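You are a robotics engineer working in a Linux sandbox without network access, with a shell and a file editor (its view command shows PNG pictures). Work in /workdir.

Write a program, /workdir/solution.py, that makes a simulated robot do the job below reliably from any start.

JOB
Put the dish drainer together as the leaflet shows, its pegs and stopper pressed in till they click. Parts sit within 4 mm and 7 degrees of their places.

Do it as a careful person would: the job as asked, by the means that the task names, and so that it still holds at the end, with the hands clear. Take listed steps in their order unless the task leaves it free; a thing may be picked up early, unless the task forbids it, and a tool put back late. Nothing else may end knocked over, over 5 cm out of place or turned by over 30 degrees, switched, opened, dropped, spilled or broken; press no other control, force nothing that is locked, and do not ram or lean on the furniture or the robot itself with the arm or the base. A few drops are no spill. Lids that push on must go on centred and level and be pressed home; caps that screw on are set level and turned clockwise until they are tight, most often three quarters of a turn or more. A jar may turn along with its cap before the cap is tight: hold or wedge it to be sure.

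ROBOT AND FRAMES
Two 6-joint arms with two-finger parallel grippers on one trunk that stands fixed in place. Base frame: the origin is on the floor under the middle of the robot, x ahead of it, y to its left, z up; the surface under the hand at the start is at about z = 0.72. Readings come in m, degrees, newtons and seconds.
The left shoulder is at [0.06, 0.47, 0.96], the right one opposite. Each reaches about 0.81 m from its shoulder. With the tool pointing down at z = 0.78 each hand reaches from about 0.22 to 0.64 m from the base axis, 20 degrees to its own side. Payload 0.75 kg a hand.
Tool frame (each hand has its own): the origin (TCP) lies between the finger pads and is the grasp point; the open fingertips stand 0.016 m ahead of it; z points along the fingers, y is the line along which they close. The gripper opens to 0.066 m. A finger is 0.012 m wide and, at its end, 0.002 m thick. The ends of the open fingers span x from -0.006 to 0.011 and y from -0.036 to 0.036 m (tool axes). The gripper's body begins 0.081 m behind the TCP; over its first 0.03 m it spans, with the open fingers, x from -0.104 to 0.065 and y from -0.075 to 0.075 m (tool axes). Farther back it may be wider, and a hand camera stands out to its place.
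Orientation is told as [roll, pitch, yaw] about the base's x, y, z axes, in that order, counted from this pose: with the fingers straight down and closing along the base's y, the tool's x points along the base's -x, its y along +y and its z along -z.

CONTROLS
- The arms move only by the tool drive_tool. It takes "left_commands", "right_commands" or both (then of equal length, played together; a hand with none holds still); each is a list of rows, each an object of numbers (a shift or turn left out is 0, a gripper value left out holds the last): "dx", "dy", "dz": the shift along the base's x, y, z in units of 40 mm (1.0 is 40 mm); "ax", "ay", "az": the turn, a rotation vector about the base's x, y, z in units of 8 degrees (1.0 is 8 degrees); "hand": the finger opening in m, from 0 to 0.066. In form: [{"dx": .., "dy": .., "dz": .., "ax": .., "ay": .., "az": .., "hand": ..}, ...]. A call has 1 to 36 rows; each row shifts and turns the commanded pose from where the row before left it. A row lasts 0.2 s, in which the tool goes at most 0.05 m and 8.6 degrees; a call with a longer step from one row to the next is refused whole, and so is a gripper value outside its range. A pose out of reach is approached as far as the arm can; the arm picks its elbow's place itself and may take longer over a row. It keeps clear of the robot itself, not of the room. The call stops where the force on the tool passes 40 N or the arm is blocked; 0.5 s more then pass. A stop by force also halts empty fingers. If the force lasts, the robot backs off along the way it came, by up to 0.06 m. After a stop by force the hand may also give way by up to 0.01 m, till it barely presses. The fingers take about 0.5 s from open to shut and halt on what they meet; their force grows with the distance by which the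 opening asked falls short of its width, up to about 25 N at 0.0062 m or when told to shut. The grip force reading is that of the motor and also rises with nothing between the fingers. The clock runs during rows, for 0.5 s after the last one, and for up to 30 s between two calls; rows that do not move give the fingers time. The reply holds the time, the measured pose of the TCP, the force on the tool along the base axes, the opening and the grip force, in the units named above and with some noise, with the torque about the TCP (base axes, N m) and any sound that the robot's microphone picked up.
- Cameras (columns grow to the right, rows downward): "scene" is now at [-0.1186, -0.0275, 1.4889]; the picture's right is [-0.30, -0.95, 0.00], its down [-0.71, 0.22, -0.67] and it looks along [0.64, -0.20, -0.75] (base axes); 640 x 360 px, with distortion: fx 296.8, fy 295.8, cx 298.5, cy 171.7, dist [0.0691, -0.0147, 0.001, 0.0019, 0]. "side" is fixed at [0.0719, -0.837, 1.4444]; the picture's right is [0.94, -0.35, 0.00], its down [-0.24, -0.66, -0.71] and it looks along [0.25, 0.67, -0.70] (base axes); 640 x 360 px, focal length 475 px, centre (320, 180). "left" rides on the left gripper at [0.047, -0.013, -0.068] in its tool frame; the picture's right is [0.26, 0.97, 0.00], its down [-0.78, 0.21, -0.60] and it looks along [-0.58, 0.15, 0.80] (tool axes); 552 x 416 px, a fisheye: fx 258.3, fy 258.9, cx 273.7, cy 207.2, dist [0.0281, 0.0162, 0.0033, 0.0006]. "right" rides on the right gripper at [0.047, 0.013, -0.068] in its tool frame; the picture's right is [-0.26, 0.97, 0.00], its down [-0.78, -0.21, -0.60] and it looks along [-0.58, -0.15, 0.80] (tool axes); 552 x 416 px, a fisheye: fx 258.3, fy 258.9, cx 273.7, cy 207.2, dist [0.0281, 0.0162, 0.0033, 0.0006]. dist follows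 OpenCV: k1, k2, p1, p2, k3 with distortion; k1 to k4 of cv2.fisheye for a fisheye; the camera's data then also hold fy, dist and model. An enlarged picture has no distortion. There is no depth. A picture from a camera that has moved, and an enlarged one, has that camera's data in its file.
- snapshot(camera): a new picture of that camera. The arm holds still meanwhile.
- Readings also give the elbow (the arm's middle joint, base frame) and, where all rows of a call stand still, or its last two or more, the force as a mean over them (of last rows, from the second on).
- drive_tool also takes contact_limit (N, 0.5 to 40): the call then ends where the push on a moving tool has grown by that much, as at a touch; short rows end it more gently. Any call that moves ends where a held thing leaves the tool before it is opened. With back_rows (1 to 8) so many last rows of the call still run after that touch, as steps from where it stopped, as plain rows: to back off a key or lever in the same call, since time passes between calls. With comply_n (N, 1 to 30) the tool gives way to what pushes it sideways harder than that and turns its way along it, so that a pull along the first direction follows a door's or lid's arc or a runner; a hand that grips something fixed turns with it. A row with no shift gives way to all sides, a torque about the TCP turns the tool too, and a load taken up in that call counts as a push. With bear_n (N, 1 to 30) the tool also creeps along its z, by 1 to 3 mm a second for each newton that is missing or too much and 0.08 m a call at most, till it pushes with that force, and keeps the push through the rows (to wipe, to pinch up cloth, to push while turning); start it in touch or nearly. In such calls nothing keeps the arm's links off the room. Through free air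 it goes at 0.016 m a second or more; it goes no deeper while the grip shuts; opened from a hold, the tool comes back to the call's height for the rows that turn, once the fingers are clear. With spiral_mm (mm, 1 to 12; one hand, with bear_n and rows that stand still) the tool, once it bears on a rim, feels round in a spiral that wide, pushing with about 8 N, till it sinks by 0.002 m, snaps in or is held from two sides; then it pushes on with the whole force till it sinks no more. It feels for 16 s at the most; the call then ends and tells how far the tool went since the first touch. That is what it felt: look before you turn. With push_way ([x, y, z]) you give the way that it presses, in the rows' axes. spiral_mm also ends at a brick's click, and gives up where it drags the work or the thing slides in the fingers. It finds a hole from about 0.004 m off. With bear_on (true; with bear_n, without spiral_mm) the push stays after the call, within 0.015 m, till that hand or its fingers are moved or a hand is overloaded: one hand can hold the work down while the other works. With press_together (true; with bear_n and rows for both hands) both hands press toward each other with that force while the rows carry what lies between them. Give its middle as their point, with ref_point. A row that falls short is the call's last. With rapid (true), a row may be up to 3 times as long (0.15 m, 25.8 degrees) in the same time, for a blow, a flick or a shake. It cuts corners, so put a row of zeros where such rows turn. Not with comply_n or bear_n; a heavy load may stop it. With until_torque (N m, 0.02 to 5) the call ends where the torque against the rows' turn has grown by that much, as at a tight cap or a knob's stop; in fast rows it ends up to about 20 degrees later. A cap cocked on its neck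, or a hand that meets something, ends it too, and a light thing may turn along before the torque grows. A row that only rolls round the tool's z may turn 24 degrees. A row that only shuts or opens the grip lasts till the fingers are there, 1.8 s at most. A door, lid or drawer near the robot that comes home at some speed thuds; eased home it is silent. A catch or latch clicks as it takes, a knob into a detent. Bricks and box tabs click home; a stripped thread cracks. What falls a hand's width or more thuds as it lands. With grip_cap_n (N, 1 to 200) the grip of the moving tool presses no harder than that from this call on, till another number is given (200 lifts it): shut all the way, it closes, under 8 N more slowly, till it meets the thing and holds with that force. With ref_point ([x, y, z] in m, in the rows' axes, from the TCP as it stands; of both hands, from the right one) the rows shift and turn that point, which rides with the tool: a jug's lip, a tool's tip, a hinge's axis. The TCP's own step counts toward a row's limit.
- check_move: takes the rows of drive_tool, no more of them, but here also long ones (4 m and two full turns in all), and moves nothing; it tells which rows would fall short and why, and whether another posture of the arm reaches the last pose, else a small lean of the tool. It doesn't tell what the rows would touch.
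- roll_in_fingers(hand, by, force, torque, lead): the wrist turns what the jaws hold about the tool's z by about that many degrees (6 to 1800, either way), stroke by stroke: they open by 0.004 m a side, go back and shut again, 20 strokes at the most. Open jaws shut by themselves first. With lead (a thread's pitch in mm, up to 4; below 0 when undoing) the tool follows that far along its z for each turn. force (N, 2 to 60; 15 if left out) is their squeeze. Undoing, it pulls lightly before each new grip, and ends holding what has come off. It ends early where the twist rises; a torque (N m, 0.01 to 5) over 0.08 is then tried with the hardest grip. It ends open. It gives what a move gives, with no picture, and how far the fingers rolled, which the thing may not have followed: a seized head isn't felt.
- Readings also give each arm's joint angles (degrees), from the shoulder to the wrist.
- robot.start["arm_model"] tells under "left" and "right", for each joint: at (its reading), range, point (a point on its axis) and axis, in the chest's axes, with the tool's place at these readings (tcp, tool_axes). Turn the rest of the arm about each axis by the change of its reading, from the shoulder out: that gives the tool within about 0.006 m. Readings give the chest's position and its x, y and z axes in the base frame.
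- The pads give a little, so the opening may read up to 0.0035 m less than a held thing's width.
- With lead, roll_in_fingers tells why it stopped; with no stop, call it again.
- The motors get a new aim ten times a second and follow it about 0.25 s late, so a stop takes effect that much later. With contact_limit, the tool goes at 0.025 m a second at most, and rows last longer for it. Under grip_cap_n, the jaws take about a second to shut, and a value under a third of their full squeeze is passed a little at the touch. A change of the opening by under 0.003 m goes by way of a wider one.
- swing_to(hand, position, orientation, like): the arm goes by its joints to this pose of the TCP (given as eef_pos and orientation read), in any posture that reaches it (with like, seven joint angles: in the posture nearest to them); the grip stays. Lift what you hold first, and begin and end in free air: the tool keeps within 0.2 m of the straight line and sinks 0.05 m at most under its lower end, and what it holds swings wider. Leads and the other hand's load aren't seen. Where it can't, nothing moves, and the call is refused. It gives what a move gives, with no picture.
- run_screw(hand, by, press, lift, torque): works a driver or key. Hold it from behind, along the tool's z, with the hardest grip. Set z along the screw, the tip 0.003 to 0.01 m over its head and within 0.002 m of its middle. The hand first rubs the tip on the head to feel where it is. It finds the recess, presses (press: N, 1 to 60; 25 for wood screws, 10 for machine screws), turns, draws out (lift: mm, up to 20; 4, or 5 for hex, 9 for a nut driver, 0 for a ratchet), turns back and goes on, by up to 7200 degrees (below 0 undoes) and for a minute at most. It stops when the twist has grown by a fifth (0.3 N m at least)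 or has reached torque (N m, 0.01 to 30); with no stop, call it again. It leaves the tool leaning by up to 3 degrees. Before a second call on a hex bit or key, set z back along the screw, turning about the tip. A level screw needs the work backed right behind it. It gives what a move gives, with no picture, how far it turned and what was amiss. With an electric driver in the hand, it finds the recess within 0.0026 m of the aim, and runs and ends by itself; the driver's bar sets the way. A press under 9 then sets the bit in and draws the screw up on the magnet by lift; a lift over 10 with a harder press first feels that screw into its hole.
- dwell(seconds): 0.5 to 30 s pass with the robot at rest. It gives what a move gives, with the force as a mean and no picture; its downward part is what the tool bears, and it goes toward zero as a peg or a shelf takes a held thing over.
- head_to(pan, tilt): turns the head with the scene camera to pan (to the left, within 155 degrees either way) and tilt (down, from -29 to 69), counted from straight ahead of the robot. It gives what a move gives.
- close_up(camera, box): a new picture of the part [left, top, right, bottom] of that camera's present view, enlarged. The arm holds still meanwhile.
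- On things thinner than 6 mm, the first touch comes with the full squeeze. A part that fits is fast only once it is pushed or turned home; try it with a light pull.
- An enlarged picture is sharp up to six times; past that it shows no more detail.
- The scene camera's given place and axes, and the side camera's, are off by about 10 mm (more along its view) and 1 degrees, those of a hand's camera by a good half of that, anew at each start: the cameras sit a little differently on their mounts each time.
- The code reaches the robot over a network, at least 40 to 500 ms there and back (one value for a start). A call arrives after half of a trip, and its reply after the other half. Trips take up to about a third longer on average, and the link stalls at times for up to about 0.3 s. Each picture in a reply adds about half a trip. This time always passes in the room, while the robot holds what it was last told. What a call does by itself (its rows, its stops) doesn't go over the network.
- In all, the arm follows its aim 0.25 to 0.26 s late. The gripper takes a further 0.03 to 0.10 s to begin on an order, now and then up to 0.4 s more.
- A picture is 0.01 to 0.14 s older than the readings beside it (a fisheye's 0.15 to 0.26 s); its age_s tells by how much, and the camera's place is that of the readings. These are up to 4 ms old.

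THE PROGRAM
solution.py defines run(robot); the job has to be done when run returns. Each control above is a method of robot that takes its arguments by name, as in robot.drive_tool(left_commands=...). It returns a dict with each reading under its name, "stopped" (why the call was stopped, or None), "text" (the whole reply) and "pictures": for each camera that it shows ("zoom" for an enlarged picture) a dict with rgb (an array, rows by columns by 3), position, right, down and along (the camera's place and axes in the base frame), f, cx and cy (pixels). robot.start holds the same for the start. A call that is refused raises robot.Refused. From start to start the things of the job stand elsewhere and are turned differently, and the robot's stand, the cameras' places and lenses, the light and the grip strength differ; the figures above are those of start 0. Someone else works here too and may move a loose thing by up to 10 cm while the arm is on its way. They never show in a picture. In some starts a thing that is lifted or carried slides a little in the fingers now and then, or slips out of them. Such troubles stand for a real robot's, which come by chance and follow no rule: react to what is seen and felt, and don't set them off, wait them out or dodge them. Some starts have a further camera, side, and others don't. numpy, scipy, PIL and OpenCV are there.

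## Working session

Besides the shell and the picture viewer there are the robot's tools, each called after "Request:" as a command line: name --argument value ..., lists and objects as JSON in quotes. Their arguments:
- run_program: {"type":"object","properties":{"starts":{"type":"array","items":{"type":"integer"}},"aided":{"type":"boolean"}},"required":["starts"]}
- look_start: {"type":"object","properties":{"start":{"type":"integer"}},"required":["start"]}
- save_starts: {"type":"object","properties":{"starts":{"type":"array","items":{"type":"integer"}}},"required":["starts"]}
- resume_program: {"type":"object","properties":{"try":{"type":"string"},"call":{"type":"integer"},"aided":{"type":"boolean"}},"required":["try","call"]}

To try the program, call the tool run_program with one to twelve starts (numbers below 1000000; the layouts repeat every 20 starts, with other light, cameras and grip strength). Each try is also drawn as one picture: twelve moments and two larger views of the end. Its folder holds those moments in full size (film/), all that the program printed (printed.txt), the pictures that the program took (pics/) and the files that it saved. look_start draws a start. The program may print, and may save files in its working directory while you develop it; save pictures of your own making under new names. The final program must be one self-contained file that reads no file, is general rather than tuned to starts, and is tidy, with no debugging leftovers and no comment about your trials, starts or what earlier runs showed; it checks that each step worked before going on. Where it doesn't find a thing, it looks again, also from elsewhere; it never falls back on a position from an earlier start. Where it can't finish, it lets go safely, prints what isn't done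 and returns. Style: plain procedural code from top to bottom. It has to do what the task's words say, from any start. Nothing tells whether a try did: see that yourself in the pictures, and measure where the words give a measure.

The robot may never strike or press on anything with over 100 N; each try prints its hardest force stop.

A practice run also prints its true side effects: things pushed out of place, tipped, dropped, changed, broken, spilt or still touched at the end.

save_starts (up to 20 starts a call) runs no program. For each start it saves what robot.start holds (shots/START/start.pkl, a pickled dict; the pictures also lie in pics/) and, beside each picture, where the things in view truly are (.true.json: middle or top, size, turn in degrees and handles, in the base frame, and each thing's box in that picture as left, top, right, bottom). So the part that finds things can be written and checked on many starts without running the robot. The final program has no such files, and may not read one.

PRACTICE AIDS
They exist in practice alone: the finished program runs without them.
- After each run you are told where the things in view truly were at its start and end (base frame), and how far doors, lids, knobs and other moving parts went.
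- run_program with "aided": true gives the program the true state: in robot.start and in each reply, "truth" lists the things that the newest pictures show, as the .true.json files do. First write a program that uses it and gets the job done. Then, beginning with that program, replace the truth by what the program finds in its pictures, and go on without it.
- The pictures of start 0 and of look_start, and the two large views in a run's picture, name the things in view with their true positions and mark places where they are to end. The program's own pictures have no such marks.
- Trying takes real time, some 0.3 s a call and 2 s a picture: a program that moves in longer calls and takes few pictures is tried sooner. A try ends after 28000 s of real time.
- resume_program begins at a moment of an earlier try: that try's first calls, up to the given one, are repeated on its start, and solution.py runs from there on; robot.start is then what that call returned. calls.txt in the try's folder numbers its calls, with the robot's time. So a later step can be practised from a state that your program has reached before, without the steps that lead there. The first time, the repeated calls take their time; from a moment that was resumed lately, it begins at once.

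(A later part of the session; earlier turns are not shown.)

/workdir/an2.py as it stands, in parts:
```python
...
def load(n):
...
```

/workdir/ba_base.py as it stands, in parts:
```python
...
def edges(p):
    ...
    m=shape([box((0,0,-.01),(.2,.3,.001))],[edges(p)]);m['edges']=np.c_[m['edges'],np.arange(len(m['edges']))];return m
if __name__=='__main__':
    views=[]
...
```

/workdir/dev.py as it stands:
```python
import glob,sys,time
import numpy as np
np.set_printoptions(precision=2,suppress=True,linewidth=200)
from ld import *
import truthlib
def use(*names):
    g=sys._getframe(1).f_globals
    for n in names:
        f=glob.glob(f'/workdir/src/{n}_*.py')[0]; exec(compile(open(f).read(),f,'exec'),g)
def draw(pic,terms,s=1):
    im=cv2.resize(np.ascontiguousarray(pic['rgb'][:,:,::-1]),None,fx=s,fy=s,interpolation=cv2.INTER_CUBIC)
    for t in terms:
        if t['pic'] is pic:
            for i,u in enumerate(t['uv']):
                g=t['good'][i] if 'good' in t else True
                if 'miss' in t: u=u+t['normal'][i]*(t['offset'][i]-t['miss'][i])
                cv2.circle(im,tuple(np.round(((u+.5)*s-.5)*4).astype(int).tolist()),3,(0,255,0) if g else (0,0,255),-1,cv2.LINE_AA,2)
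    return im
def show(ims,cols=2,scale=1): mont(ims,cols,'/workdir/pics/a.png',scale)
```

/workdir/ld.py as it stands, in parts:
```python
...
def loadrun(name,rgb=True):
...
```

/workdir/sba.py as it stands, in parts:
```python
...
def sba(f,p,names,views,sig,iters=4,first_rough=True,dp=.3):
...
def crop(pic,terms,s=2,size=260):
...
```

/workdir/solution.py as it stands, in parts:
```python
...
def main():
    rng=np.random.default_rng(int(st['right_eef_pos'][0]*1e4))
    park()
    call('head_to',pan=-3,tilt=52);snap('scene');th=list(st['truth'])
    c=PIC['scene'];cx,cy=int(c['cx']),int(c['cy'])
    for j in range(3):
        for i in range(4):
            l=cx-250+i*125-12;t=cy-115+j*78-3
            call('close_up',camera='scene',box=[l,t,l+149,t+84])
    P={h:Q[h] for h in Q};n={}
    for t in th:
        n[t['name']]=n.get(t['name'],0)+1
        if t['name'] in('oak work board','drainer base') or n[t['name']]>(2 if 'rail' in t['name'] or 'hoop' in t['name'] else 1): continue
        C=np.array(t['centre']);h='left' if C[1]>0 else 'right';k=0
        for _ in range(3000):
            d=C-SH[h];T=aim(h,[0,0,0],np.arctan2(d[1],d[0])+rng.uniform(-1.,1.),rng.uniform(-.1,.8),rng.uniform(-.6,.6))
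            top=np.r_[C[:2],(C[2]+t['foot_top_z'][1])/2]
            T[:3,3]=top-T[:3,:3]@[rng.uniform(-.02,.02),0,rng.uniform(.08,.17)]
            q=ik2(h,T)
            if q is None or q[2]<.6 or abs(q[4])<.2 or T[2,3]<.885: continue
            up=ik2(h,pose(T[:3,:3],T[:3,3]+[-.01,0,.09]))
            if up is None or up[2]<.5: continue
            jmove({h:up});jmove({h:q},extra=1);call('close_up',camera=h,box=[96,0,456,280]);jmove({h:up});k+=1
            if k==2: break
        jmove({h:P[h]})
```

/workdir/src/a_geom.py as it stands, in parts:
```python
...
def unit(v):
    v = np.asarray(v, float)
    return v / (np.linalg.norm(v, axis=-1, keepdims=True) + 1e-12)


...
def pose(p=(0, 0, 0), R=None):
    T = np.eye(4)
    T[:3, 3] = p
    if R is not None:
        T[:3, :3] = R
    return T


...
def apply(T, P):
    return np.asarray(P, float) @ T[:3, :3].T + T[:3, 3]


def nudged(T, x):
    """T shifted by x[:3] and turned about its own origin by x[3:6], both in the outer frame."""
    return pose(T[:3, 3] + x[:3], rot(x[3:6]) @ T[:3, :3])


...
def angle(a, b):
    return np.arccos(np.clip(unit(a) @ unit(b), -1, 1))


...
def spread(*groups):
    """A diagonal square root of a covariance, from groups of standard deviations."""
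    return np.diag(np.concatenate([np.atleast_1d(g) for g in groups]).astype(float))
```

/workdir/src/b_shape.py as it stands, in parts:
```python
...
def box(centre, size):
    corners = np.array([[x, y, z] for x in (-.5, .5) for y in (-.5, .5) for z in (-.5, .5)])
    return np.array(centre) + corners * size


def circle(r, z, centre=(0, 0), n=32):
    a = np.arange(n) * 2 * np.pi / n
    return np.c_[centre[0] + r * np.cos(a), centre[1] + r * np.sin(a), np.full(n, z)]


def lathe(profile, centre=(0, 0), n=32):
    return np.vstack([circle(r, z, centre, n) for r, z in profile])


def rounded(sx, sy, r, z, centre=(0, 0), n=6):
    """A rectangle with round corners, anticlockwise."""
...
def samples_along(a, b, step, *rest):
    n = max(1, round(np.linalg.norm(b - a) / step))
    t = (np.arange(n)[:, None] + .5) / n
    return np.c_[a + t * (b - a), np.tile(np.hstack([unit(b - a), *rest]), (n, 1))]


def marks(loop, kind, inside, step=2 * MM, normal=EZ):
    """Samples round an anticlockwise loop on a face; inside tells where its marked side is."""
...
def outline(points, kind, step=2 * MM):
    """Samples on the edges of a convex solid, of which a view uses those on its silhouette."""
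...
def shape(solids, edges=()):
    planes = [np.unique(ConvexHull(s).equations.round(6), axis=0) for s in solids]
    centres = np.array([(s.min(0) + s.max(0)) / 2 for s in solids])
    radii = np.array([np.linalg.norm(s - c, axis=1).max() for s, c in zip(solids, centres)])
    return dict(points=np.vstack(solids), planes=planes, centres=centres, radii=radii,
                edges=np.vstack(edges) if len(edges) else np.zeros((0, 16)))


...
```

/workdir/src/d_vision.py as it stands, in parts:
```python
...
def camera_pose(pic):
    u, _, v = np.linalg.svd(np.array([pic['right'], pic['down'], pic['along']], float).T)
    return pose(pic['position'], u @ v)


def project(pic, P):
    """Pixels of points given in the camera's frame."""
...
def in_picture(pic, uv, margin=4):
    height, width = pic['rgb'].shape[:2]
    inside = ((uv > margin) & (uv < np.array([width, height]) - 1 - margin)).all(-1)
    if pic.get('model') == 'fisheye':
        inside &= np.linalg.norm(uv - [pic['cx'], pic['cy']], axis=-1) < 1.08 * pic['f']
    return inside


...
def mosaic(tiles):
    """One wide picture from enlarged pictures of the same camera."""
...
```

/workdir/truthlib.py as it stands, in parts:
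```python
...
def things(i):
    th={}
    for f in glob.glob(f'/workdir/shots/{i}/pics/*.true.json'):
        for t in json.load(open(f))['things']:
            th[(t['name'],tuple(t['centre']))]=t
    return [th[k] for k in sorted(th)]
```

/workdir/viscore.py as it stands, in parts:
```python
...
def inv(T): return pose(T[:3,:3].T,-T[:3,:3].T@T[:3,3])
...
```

View /workdir/pics/a.png

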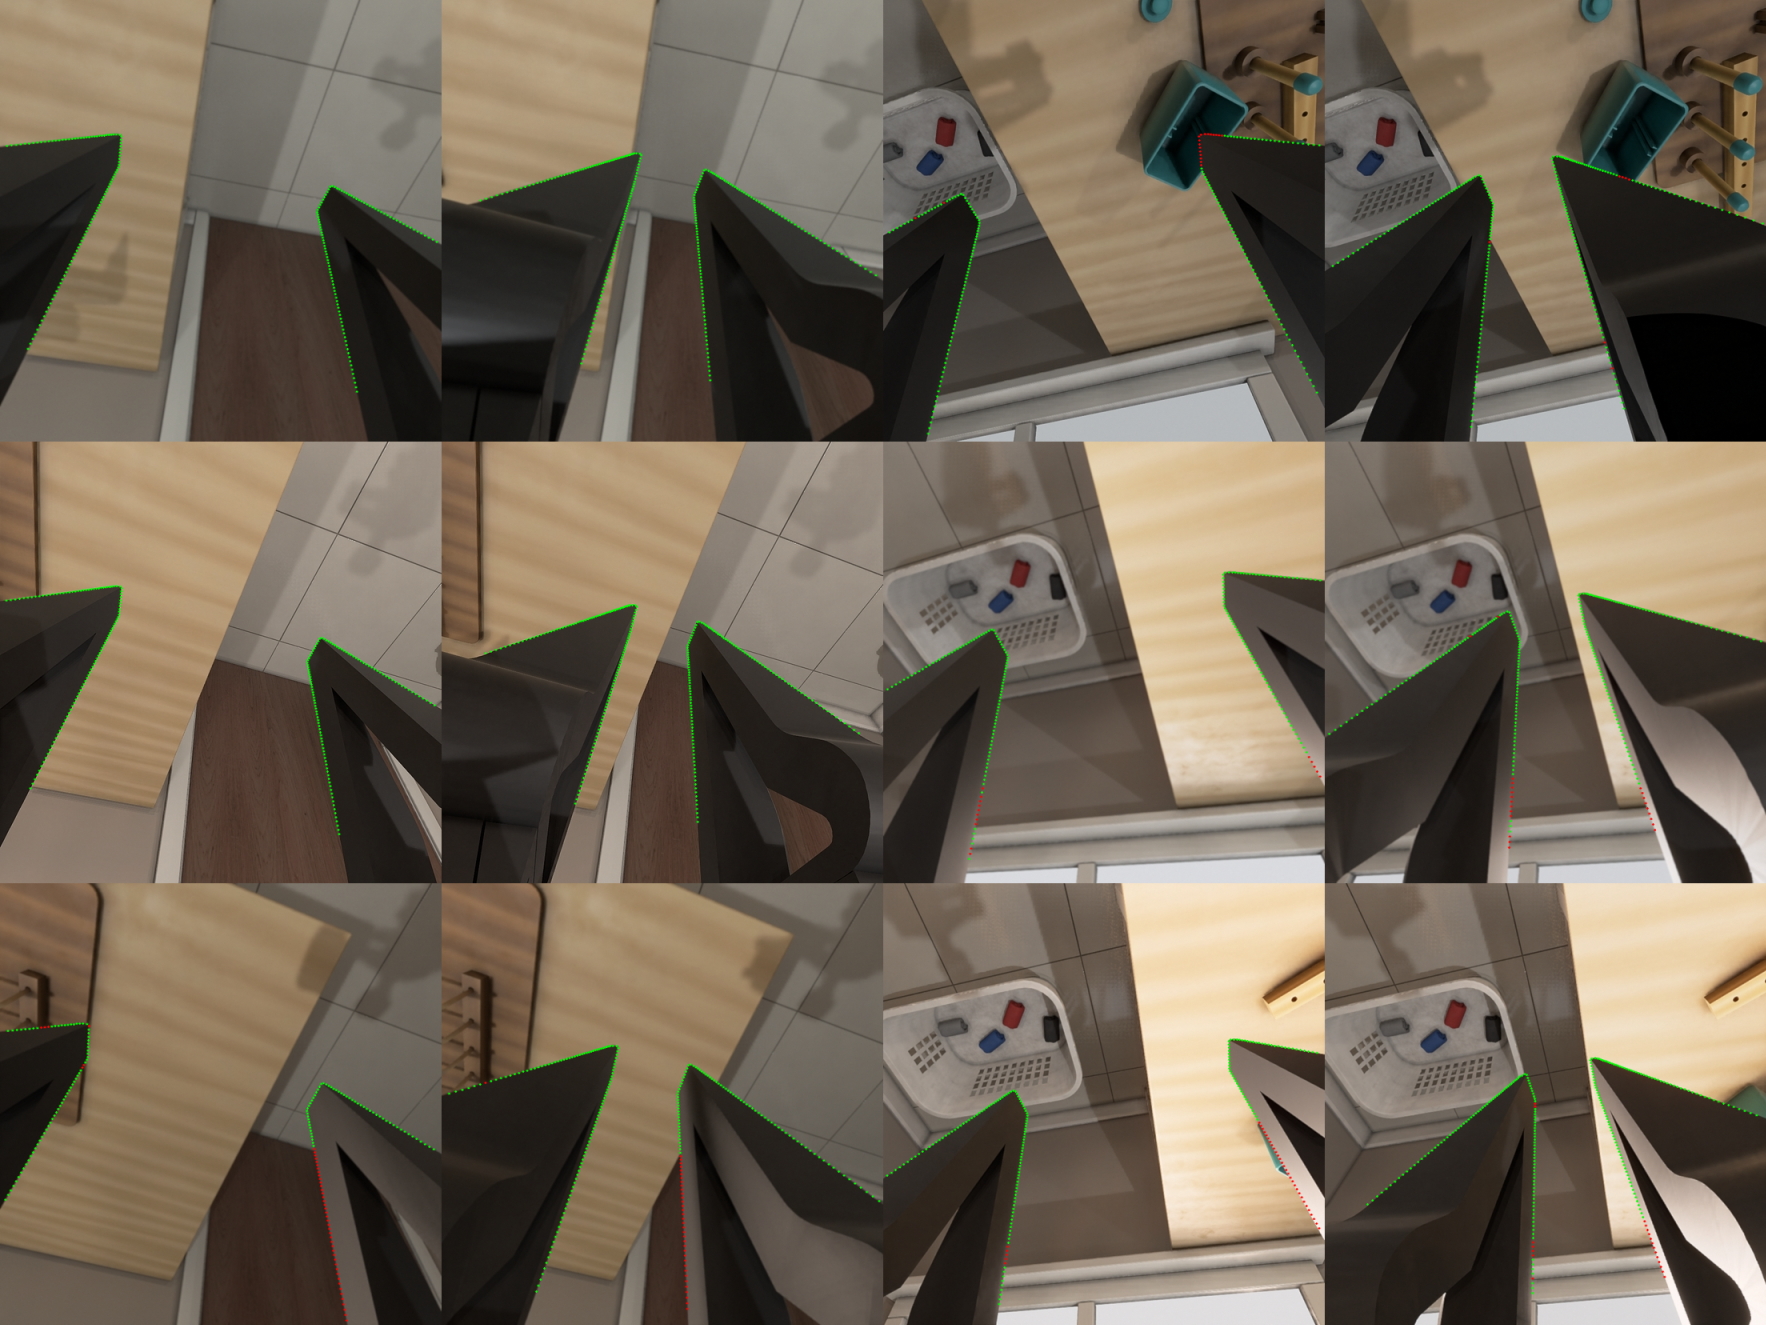

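```bash
cd /workdir && cat >> src/b_shape.py <<'E'


def tube(path, radius, kind, n=16, step=2 * MM):
    """The solids and the edge samples of a wire along a path in the x-z plane."""
    tangents = unit(np.gradient(np.vstack([[0, 0, 0], np.cumsum(unit(np.diff(path, axis=0)), 0)]), axis=0))
    a = np.arange(n)[:, None] * 2 * np.pi / n
    rings, before, after = ([np.cos(a + d) * EY + np.sin(a + d) * np.cross(EY, t) for t in tangents]
                            for d in (0, -np.pi / n, np.pi / n))
    solids, rows = [], []
    for i in range(len(path) - 1):
        start, end = path[i] + radius * rings[i], path[i + 1] + radius * rings[i + 1]
        solids.append(np.vstack([start, end]))
        for k in range(n):
            n1, n2 = (unit(v[i][k] + v[i + 1][k]) for v in (before, after))
            rows.append(samples_along(start[k], end[k], step, n1, n2, -unit(n1 + n2), kind))
    return solids, rows
E
cat > mos.py <<'E'
# calibrated mosaics + hand views, cached
from sba import *
import ba_base
pb=np.array([-80,20,40,25.15,221.15,3.5,13.5,33.9,-116,101.2,57.2,3.65,18.9,-72.1,-116,15.1,10.35,13,75.9,40,80,10.5,6.2,25.])
if __name__=='__main__':
    D={}
    M=shape([box((0,0,-.01),(.2,.3,.001))],[ba_base.edges(pb)])
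    for k in (21,22,23,27,30,32):
        P,L=loadrun(f'007_start{k}');m=mosaic(P[1:13]);th=truthlib.things(k%20)
        B=[t['centre'] for t in th if t['name']=='drainer base'];B=B[0] if B else (.585,.02)
        TB=pose([*B[:2],.73]);C=camera_pose(m)
        f=fit([m],lambda x:([nudged(C,x)],[(M,TB)]),spread([.015]*3,[.02]*3),[0])
        print(k,f['x'][:3]*1e3,f['x'][3:]/DEG,f['good'],f['seen'],np.sqrt((f['root']**2).sum(1))*1e3)
        for q in list(m):
            if isinstance(q,tuple) or q=='smooth': del m[q]
        D[k]=dict(m=m,C=nudged(C,f['x']),TB=TB,th=th,hand=P[13:])
    pickle.dump(D,open('mos.pkl','wb'))
E
python mos.py
cat > t.py <<'E'
from sba import *
D=pickle.load(open('mos.pkl','rb'))
ims=[]
def cut(d,P,h):
    u=project(d['m'],apply(inv(d['C']),P));x,y=(u-h).astype(int)
    return cv2.resize(d['m']['rgb'][y:y+2*h,x:x+2*h,::-1],(600,600),interpolation=cv2.INTER_CUBIC)
for k,n,h in ((30,'drain stopper',30),(22,'drain stopper',30),(21,'glass peg',70),(21,'cup divider',70),(21,'plate hoop',90),(21,'cutlery cup',85)):
    ims.append(cut(D[k],[t['centre'] for t in D[k]['th'] if t['name']==n][0],h))
show(ims,3)
E
python t.py
```

```text
21 [-6.18 11.61 -4.87] [ 0.34 -0.39  1.26] {0: 331} {0: 350} [1.68 2.87 1.83 2.62 2.46 1.66]
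22 [-3.57 -2.92 -9.14] [-0.46 -0.53 -0.25] {0: 337} {0: 350} [1.57 3.16 2.06 2.69 2.44 1.91]
23 [-3.39  5.05 -9.6 ] [-0.03 -0.3  -0.02] {0: 337} {0: 350} [1.49 2.94 1.93 2.54 2.27 1.77]
27 [-15.8    1.76  12.1 ] [-0.76 -0.26  1.02] {0: 332} {0: 350} [1.68 2.75 1.86 2.44 2.4  1.6 ]
30 [ 5.38 -1.11  5.57] [ 0.51 -0.14  0.31] {0: 341} {0: 350} [1.54 2.94 1.92 2.52 2.33 1.74]
32 [-3.75 -4.18 -1.01] [-1.32  0.78  0.12] {0: 322} {0: 350} [1.56 3.13 2.11 2.52 2.37 1.9 ]
```

View /workdir/pics/a.png

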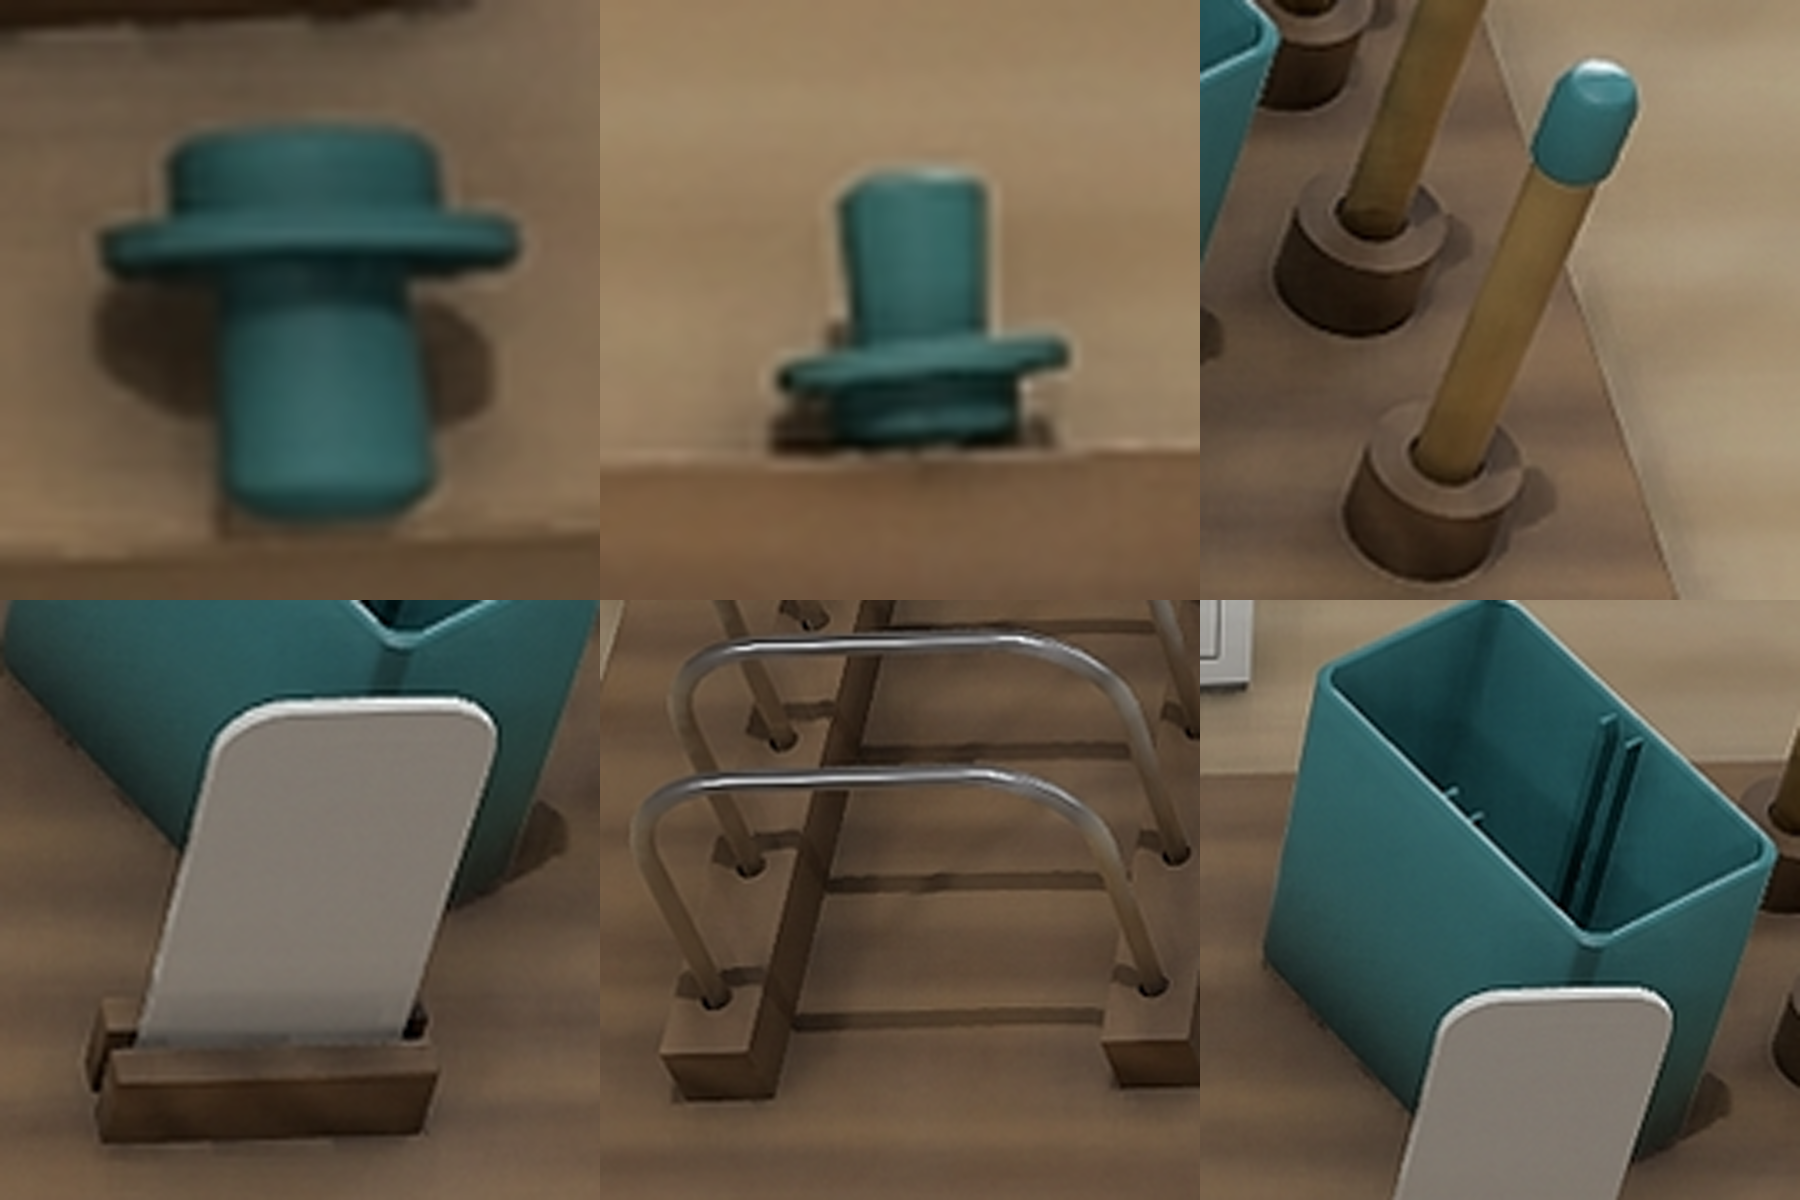

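```bash
cd /workdir && cat > ba_p.py <<'E'
from sba import *
D=pickle.load(open('mos.pkl','rb'))
def mk(names,fn):
    names=names.split()
    return names,lambda p,arg: fn(**dict(zip(names,np.array(p)*MM)))
def rail(w,l,h,pitch,r):
    b=box((0,0,h/2),(w,l,h))
    return shape([b],[outline(b,WOOD)]+[marks(circle(r,h,(0,(k-2.5)*pitch),16),LIGHT,False) for k in range(6)])
def hoop(s,h,R,r):
    a=np.linspace(0,np.pi/2,7);half=np.vstack([[s,0,0],np.c_[s-R+R*np.cos(a),0*a,h-R+R*np.sin(a)]])
    so,ro=tube(np.vstack([half,half[::-1]*[-1,1,1]]),r,PLAIN)
    b=shape(so,ro);b['edges']=b['edges'][b['edges'][:,2]>.022];return b
def peg(r,zc,rc,zs,rm,zm,rt,h):
    s=lathe([(r,0),(r,zc)]);c=lathe([(rc,zc),(rc,zs),(rm,zm),(rt,h)])
    b=shape([s,c],[outline(s,WOOD),outline(c,TEAL)]);b['edges']=b['edges'][b['edges'][:,2]>.024];return b
def divider(w,t,h,R):
    L=rounded(w,2*h,R,0);L=np.vstack([L[L[:,1]>0][:,:2],[[-w/2,0],[w/2,0]]])
    P=np.vstack([np.c_[np.full(len(L),s*t/2),L] for s in (1,-1)])
    b=shape([P],[outline(P,PLAIN)]);b['edges']=b['edges'][b['edges'][:,2]>.024];return b
def cup(l,w,h,R,l0,w0,t):
    P=np.vstack([rounded(l0,w0,R,0),rounded(l,w,R,h)])
    return shape([P],[outline(P,TEAL),marks(rounded(l-2*t,w-2*t,R-t,h),LIGHT,False)])
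def stopper(r0,z0,rp,z1,rf,z2,rk0,rk1,z3,rt,h):
    S=[lathe([(r0,0),(rp,z0),(rp,z1)]),lathe([(rf,z1),(rf,z2)]),lathe([(rk0,z2),(rk1,z3),(rt,h)])]
    return shape(S,[outline(s,TEAL,1*MM) for s in S])
SPEC={'rail':('bamboo rail','w l h pitch r',rail,[24,220,24,33.5,3.3],[1,1,1,2,1],12),
 'hoop':('plate hoop','s h R r',hoop,[50,95,24,2.75],[1,.5,4,1],49),
 'peg':('glass peg','r zc rc zs rm zm rt h',peg,[6,104,7,119,5.8,122.5,3,124],[1,3,1,0,1,0,1,1],62),
 'divider':('cup divider','w t h R',divider,[49,3,112,12],[1,.3,1,4],56),
 'cup':('cutlery cup','l w h R l0 w0 t',cup,[100,56,95,6,100,56,2.5],[1,1,1,3,2,2,1],47.5),
 'stopper':('drain stopper','r0 z0 rp z1 rf z2 rk0 rk1 z3 rt h',stopper,[9,1.5,10,7,15.5,10,7,7.6,27,6,29],[1,0,1,2,.3,2,1,1,0,1,.5],14.5)}
def poses(key,t,zc):
    yaw=t['yaw']*DEG+{'rail':np.pi/2,'divider':np.pi/2,'cup':np.pi/2}.get(key,0);tl=t['tilt']*DEG
    return [pose(t['centre'],rot([tl*np.cos(a),tl*np.sin(a),0])@rot([0,0,yaw])) for a in (np.arange(12)*np.pi/6 if t['tilt']>3 else [0])]
if __name__=='__main__':
    key=sys.argv[1];name,names,fn,p0,sig,zc=SPEC[key];names,f=mk(names,fn);b0=f(p0,None)
    views=[];off=pose([0,0,-zc*MM])
    for k,d in D.items():
        ts=[t for t in d['th'] if t['name']==name]
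        for t in ts[:3]:
            best=None
            for T in poses(key,t,zc):
                root=spread([.002]*3,[.05 if t['tilt']<20 else .2]*3)
                sc=lambda x,b,T=T,d=d:([d['C']],[(b[0],nudged(T,x)@off)])
                r=fit([d['m']],lambda x:sc(x,[b0]),root,[0])
                if best is None or r['share'][0]>best[0]: best=(r['share'][0],nudged(T,r['x']))
            T=best[1];print(k,t['centre'],t['tilt'],'->',(T[:3,3]-t['centre'])*1e3,round(angle(T[:3,2],EZ)/DEG,1),round(best[0],2))
            views.append(dict(pics=[d['m']],scene=lambda x,b,T=T,d=d:([d['C']],[(b[0],nudged(T,x)@off)]),root=spread([.002]*3,[.03]*3),x=np.zeros(6)))
            for p in d['hand']:
                C=camera_pose(p);u=apply(inv(C),T[:3,3])
                if np.linalg.norm(u)>.33 or not in_picture(p,project(p,u),60): continue
                sc=lambda x,b,T=T,C=C:([nudged(C,x)],[(b[0],T@off)])
                root=spread([.008]*3,[.04]*3)
                r=fit([p],lambda x:sc(x,[b0]),root,[0])
                if r['share'][0]>.55: views.append(dict(pics=[p],scene=sc,root=root,x=r['x']))
                for q in list(p):
                    if isinstance(q,tuple): del p[q]
        for q in list(d['m']):
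            if isinstance(q,tuple): del d['m'][q]
    print(len(views))
    sba(f,p0,names,views,sig,5)
    show([crop(v['pics'][0],v['r']['terms'],1,400) for v in views[::max(1,len(views)//10)][:10]],5)
E
(python ba_p.py rail; cp pics/a.png pics/b.png) ; python ba_p.py stopper; python -c "
import cv2,numpy as np
cv2.imwrite('pics/a.png',np.vstack([cv2.imread('pics/b.png'),cv2.imread('pics/a.png')]))"
```

```text
21 [0.32, -0.115, 0.742] 0 -> [-1.71 -0.07 -0.55] 1.2 0.89
21 [0.32, 0.155, 0.742] 0 -> [-2.03 -0.02 -0.58] 1.3 0.89
22 [0.37, -0.165, 0.742] 0 -> [-1.79 -0.05 -0.58] 1.2 0.87
22 [0.37, 0.105, 0.742] 0 -> [-1.88  0.07 -0.78] 0.6 0.89
23 [0.301, 0.187, 0.732] 0 -> [-2.77  0.06  0.06] 4.9 0.66
23 [0.397, -0.328, 0.741] 5 -> [-0.68 -0.67 -0.9 ] 5.8 0.79
27 [0.266, -0.241, 0.739] 13 -> [-1.62  0.4  -0.95] 13.6 0.67
27 [0.32, 0.055, 0.742] 0 -> [-2.18  0.13 -0.25] 1.3 0.89
30 [0.342, -0.195, 0.742] 0 -> [-1.35  0.03 -1.09] 0.6 0.78
30 [0.344, 0.1, 0.742] 0 -> [-1.77 -0.02 -0.96] 0.3 0.76
32 [0.383, 0.138, 0.742] 0 -> [-1.33 -0.2  -1.19] 0.9 0.69
32 [0.396, -0.268, 0.742] 0 -> [-0.78 -0.37 -1.29] 1.1 0.87
37
0 [9184, 12586] w=23.84 l=219.21 h=24.21 pitch=33.69 r=2.99
1 [10243, 12593] w=23.82 l=218.91 h=24.25 pitch=33.80 r=2.91
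2 [10344, 12584] w=23.88 l=219.01 h=24.19 pitch=33.85 r=2.90
3 [10353, 12593] w=23.93 l=219.21 h=24.13 pitch=33.89 r=2.91
4 [10364, 12593] w=23.96 l=219.34 h=24.11 pitch=33.92 r=2.91
sd w:0.04 l:0.10 h:0.09 pitch:0.02 r:0.01
21 [0.285, -0.345, 0.744] 0 -> [-1.03 -0.63 -0.9 ] 1.4 0.61
22 [0.675, -0.336, 0.736] 48 -> [-0.83 -0.85 -0.51] 42.8 0.86
23 [0.524, -0.229, 0.744] 0 -> [ 0.44 -0.21  0.16] 2.1 0.67
27 [0.245, -0.438, 0.732] 114 -> [-1.49 -0.4  -0.8 ] 116.4 0.82
30 [0.296, -0.337, 0.732] 113 -> [-1.17 -0.2  -0.72] 115.0 0.89
32 [0.695, -0.391, 0.736] 48 -> [-0.46 -0.31 -0.78] 63.8 0.78
22
0 [2493, 3170] r0=8.95 z0=1.50 rp=10.07 z1=6.97 rf=15.32 z2=9.47 rk0=7.02 rk1=7.58 z3=27.00 rt=5.81 h=28.66
1 [2569, 3135] r0=8.90 z0=1.50 rp=10.11 z1=7.01 rf=15.30 z2=9.27 rk0=7.05 rk1=7.60 z3=27.00 rt=5.59 h=28.61
2 [2592, 3128] r0=8.82 z0=1.50 rp=10.12 z1=7.02 rf=15.26 z2=9.21 rk0=7.11 rk1=7.57 z3=27.00 rt=5.48 h=28.64
3 [2608, 3133] r0=8.73 z0=1.50 rp=10.13 z1=7.01 rf=15.24 z2=9.19 rk0=7.11 rk1=7.57 z3=27.00 rt=5.38 h=28.66
4 [2599, 3125] r0=8.59 z0=1.50 rp=10.12 z1=7.05 rf=15.24 z2=9.21 rk0=7.11 rk1=7.58 z3=27.00 rt=5.36 h=28.68
sd r0:0.18 rp:0.07 z1:0.09 rf:0.05 z2:0.12 rk0:0.10 rk1:0.06 rt:0.26 h:0.13
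```

View /workdir/pics/a.png

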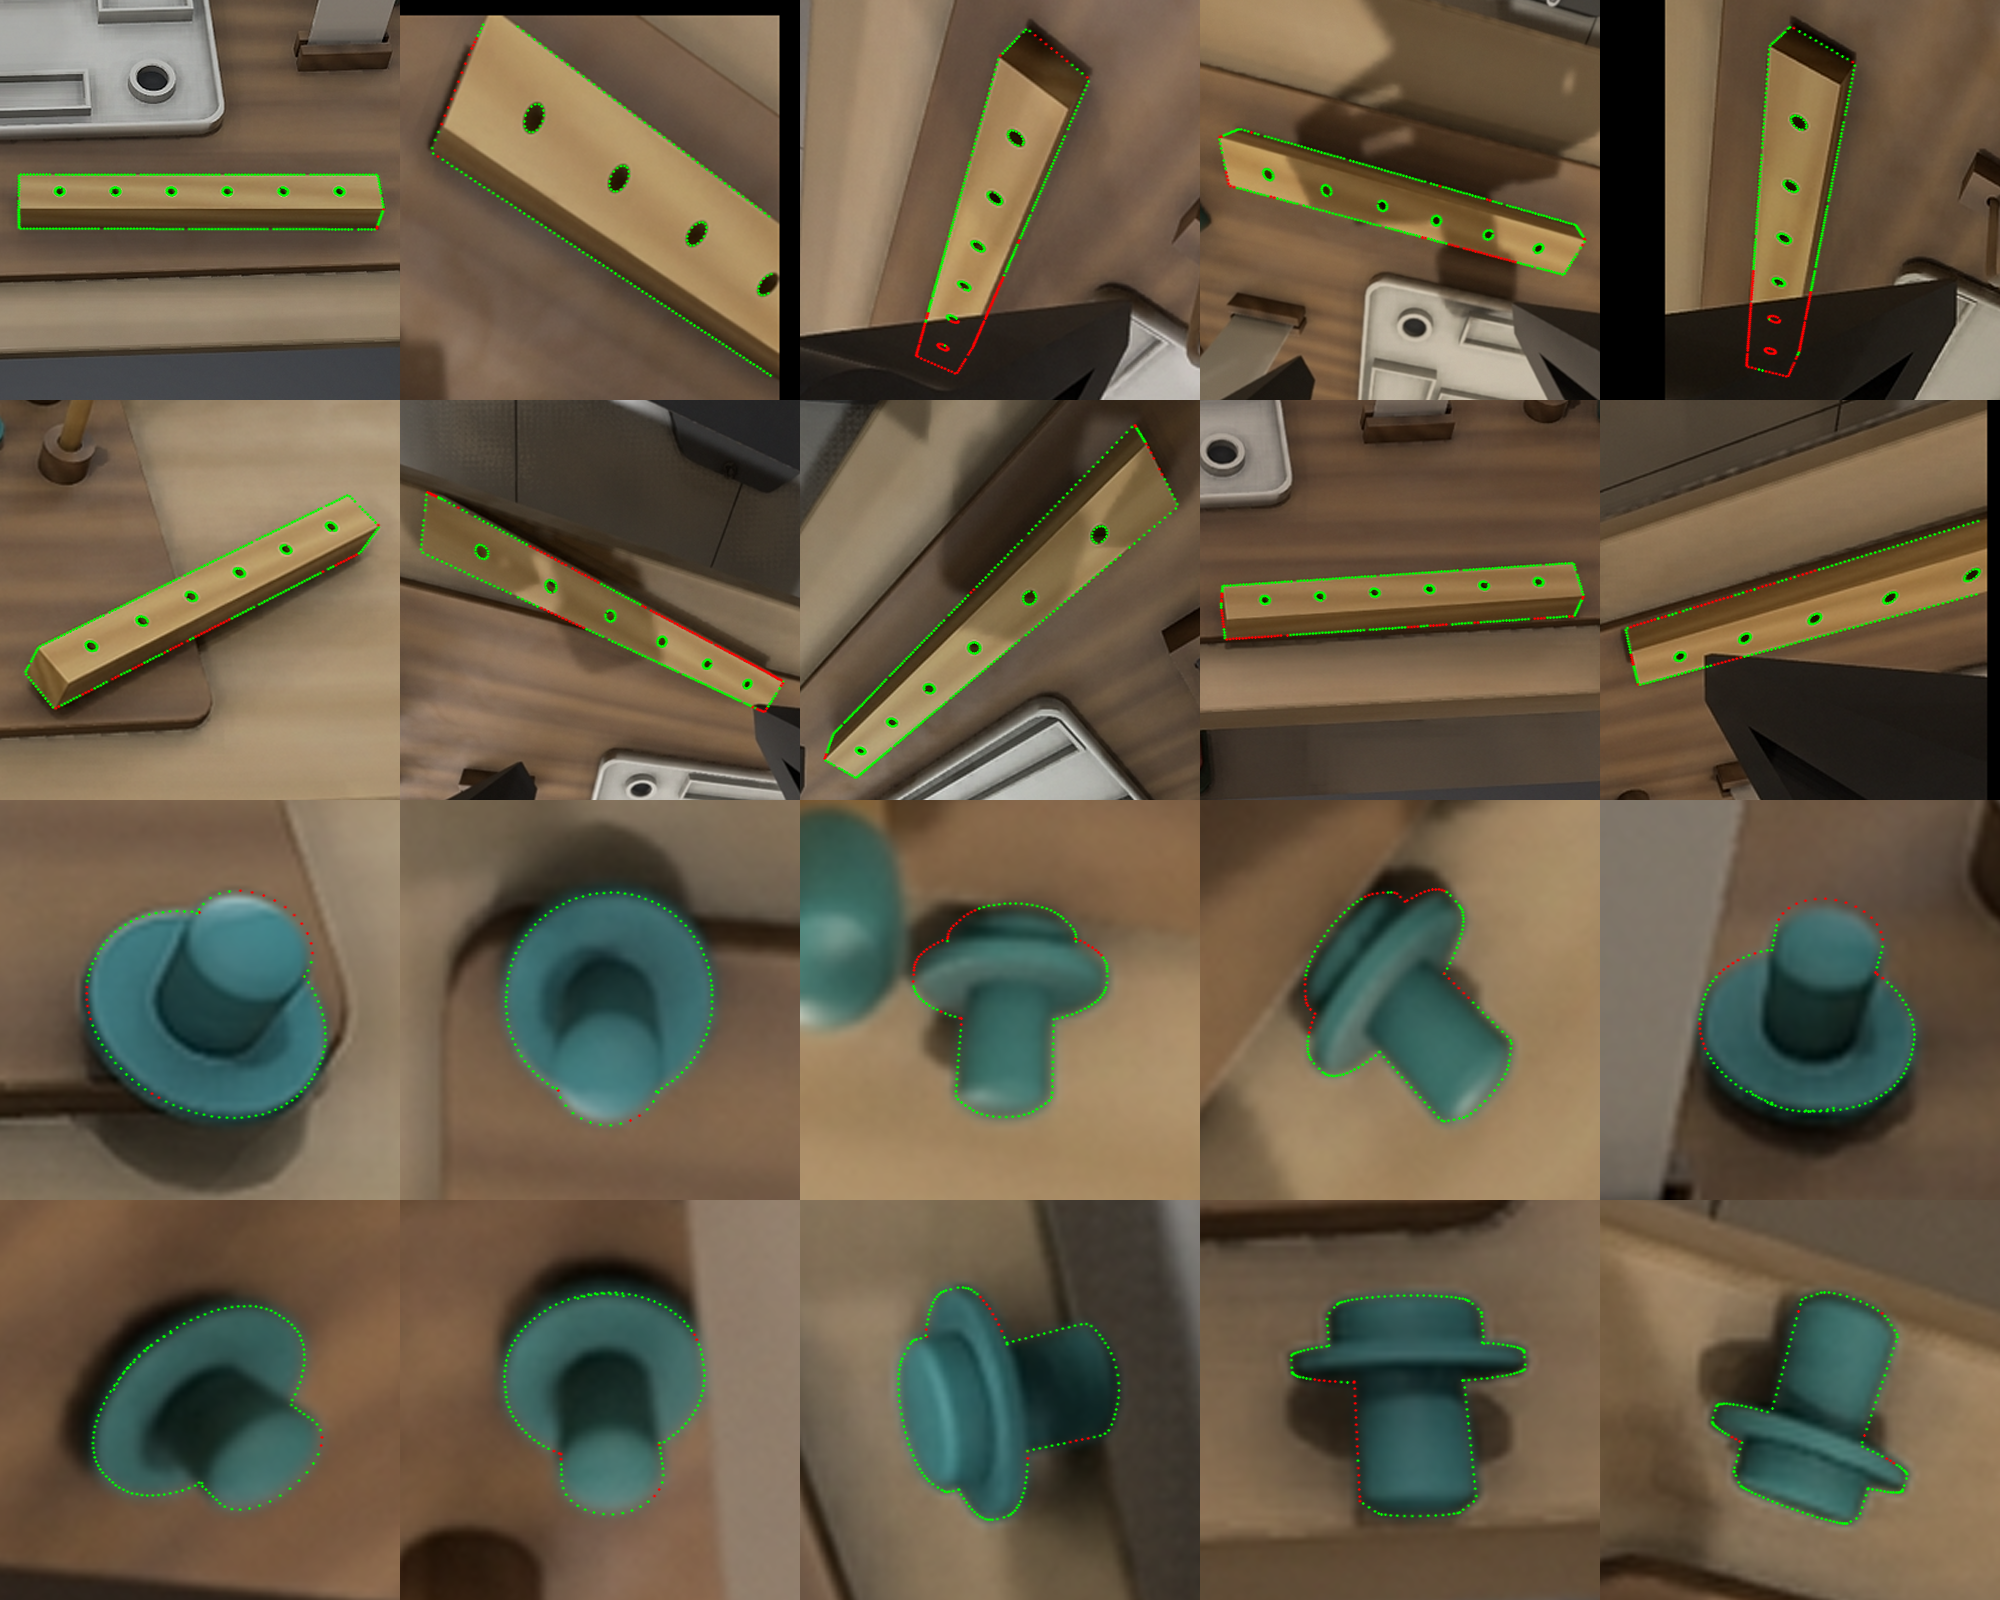

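```bash
cd /workdir && sed -i 's/^pb=.*/pb=np.array([-78,22,40,25.15,221.15,3.5,13.5,35.9,-116,101.2,57.2,3.65,18.9,-70.1,-116,15.1,10.35,13,77.9,40,80,10.5,6.2,25.])/' mos.py && python mos.py >/dev/null && for k in hoop peg divider cup; do python ba_p.py $k | tail -9; cp pics/a.png pics/$k.png; done; python -c "
import cv2,numpy as np
cv2.imwrite('pics/a.png',np.vstack([cv2.imread('pics/%s.png'%k)[:400 if k!='hoop' else 800] for k in 'hoop peg divider cup'.split()]))"
```

```text
32 [0.54, 0.3, 0.779] 2 -> [-0.19  0.02 -0.56] 0.6 0.63
32 [0.578, 0.3, 0.779] 2 -> [ 0.01  0.15 -0.33] 0.7 0.6
75
0 [10600, 16359] s=49.85 h=94.79 R=23.89 r=2.62
1 [11317, 16362] s=49.75 h=94.72 R=23.85 r=2.52
2 [11459, 16334] s=49.68 h=94.88 R=23.79 r=2.47
3 [11560, 16418] s=49.61 h=94.90 R=23.70 r=2.44
4 [11721, 16547] s=49.60 h=94.88 R=23.63 r=2.43
sd s:0.05 h:0.37 R:0.09 r:0.01
32 [0.61, -0.325, 0.792] 0 -> [-0.03  0.59 -0.6 ] 1.0 0.81
32 [0.67, -0.325, 0.792] 0 -> [-0.07  0.29 -0.65] 0.9 0.97
96
0 [9575, 11408] r=5.83 zc=104.50 rc=6.94 zs=119.00 rm=5.69 zm=122.50 rt=3.08 h=123.83
1 [9466, 11183] r=5.79 zc=104.62 rc=6.93 zs=119.00 rm=5.64 zm=122.50 rt=3.22 h=123.68
2 [9467, 11178] r=5.77 zc=104.64 rc=6.93 zs=119.00 rm=5.63 zm=122.50 rt=3.24 h=123.58
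3 [9467, 11173] r=5.77 zc=104.64 rc=6.93 zs=119.00 rm=5.63 zm=122.50 rt=3.29 h=123.49
4 [9463, 11169] r=5.77 zc=104.65 rc=6.93 zs=119.00 rm=5.63 zm=122.50 rt=3.24 h=123.45
sd r:0.02 zc:0.12 rc:0.02 rm:0.05 rt:0.65 h:0.27
30 [0.485, -0.225, 0.786] 0 -> [ 0.15  0.12 -0.71] 0.2 1.0
32 [0.535, -0.225, 0.786] 0 -> [0.29 0.33 0.04] 0.2 1.0
29
0 [2848, 3176] w=48.90 t=2.64 h=111.68 R=11.97
1 [2841, 3144] w=48.89 t=2.60 h=111.67 R=11.94
2 [2870, 3173] w=48.88 t=2.60 h=111.67 R=11.91
3 [2870, 3173] w=48.88 t=2.61 h=111.66 R=11.90
4 [2869, 3173] w=48.87 t=2.62 h=111.65 R=11.88
sd w:0.15 t:0.17 h:0.74 R:0.22
30 [0.523, -0.404, 0.773] 8 -> [ 2.42 -1.95 -1.38] 7.7 0.71
32 [0.768, -0.284, 0.767] 0 -> [ 0.62 -0.02  0.32] 1.1 0.6
31
0 [7246, 10460] l=99.84 w=55.93 h=94.24 R=6.43 l0=99.96 w0=55.87 t=2.56
1 [7331, 10440] l=99.99 w=56.01 h=93.89 R=6.79 l0=100.11 w0=55.91 t=2.61
2 [7380, 10418] l=100.20 w=56.09 h=93.58 R=7.15 l0=100.24 w0=56.02 t=2.67
3 [7416, 10416] l=100.48 w=56.21 h=93.29 R=7.40 l0=100.31 w0=56.09 t=2.72
4 [7453, 10417] l=100.67 w=56.29 h=93.15 R=7.52 l0=100.35 w0=56.11 t=2.76
sd l:0.14 w:0.08 h:0.12 R:0.10 l0:0.15 w0:0.12 t:0.03
```

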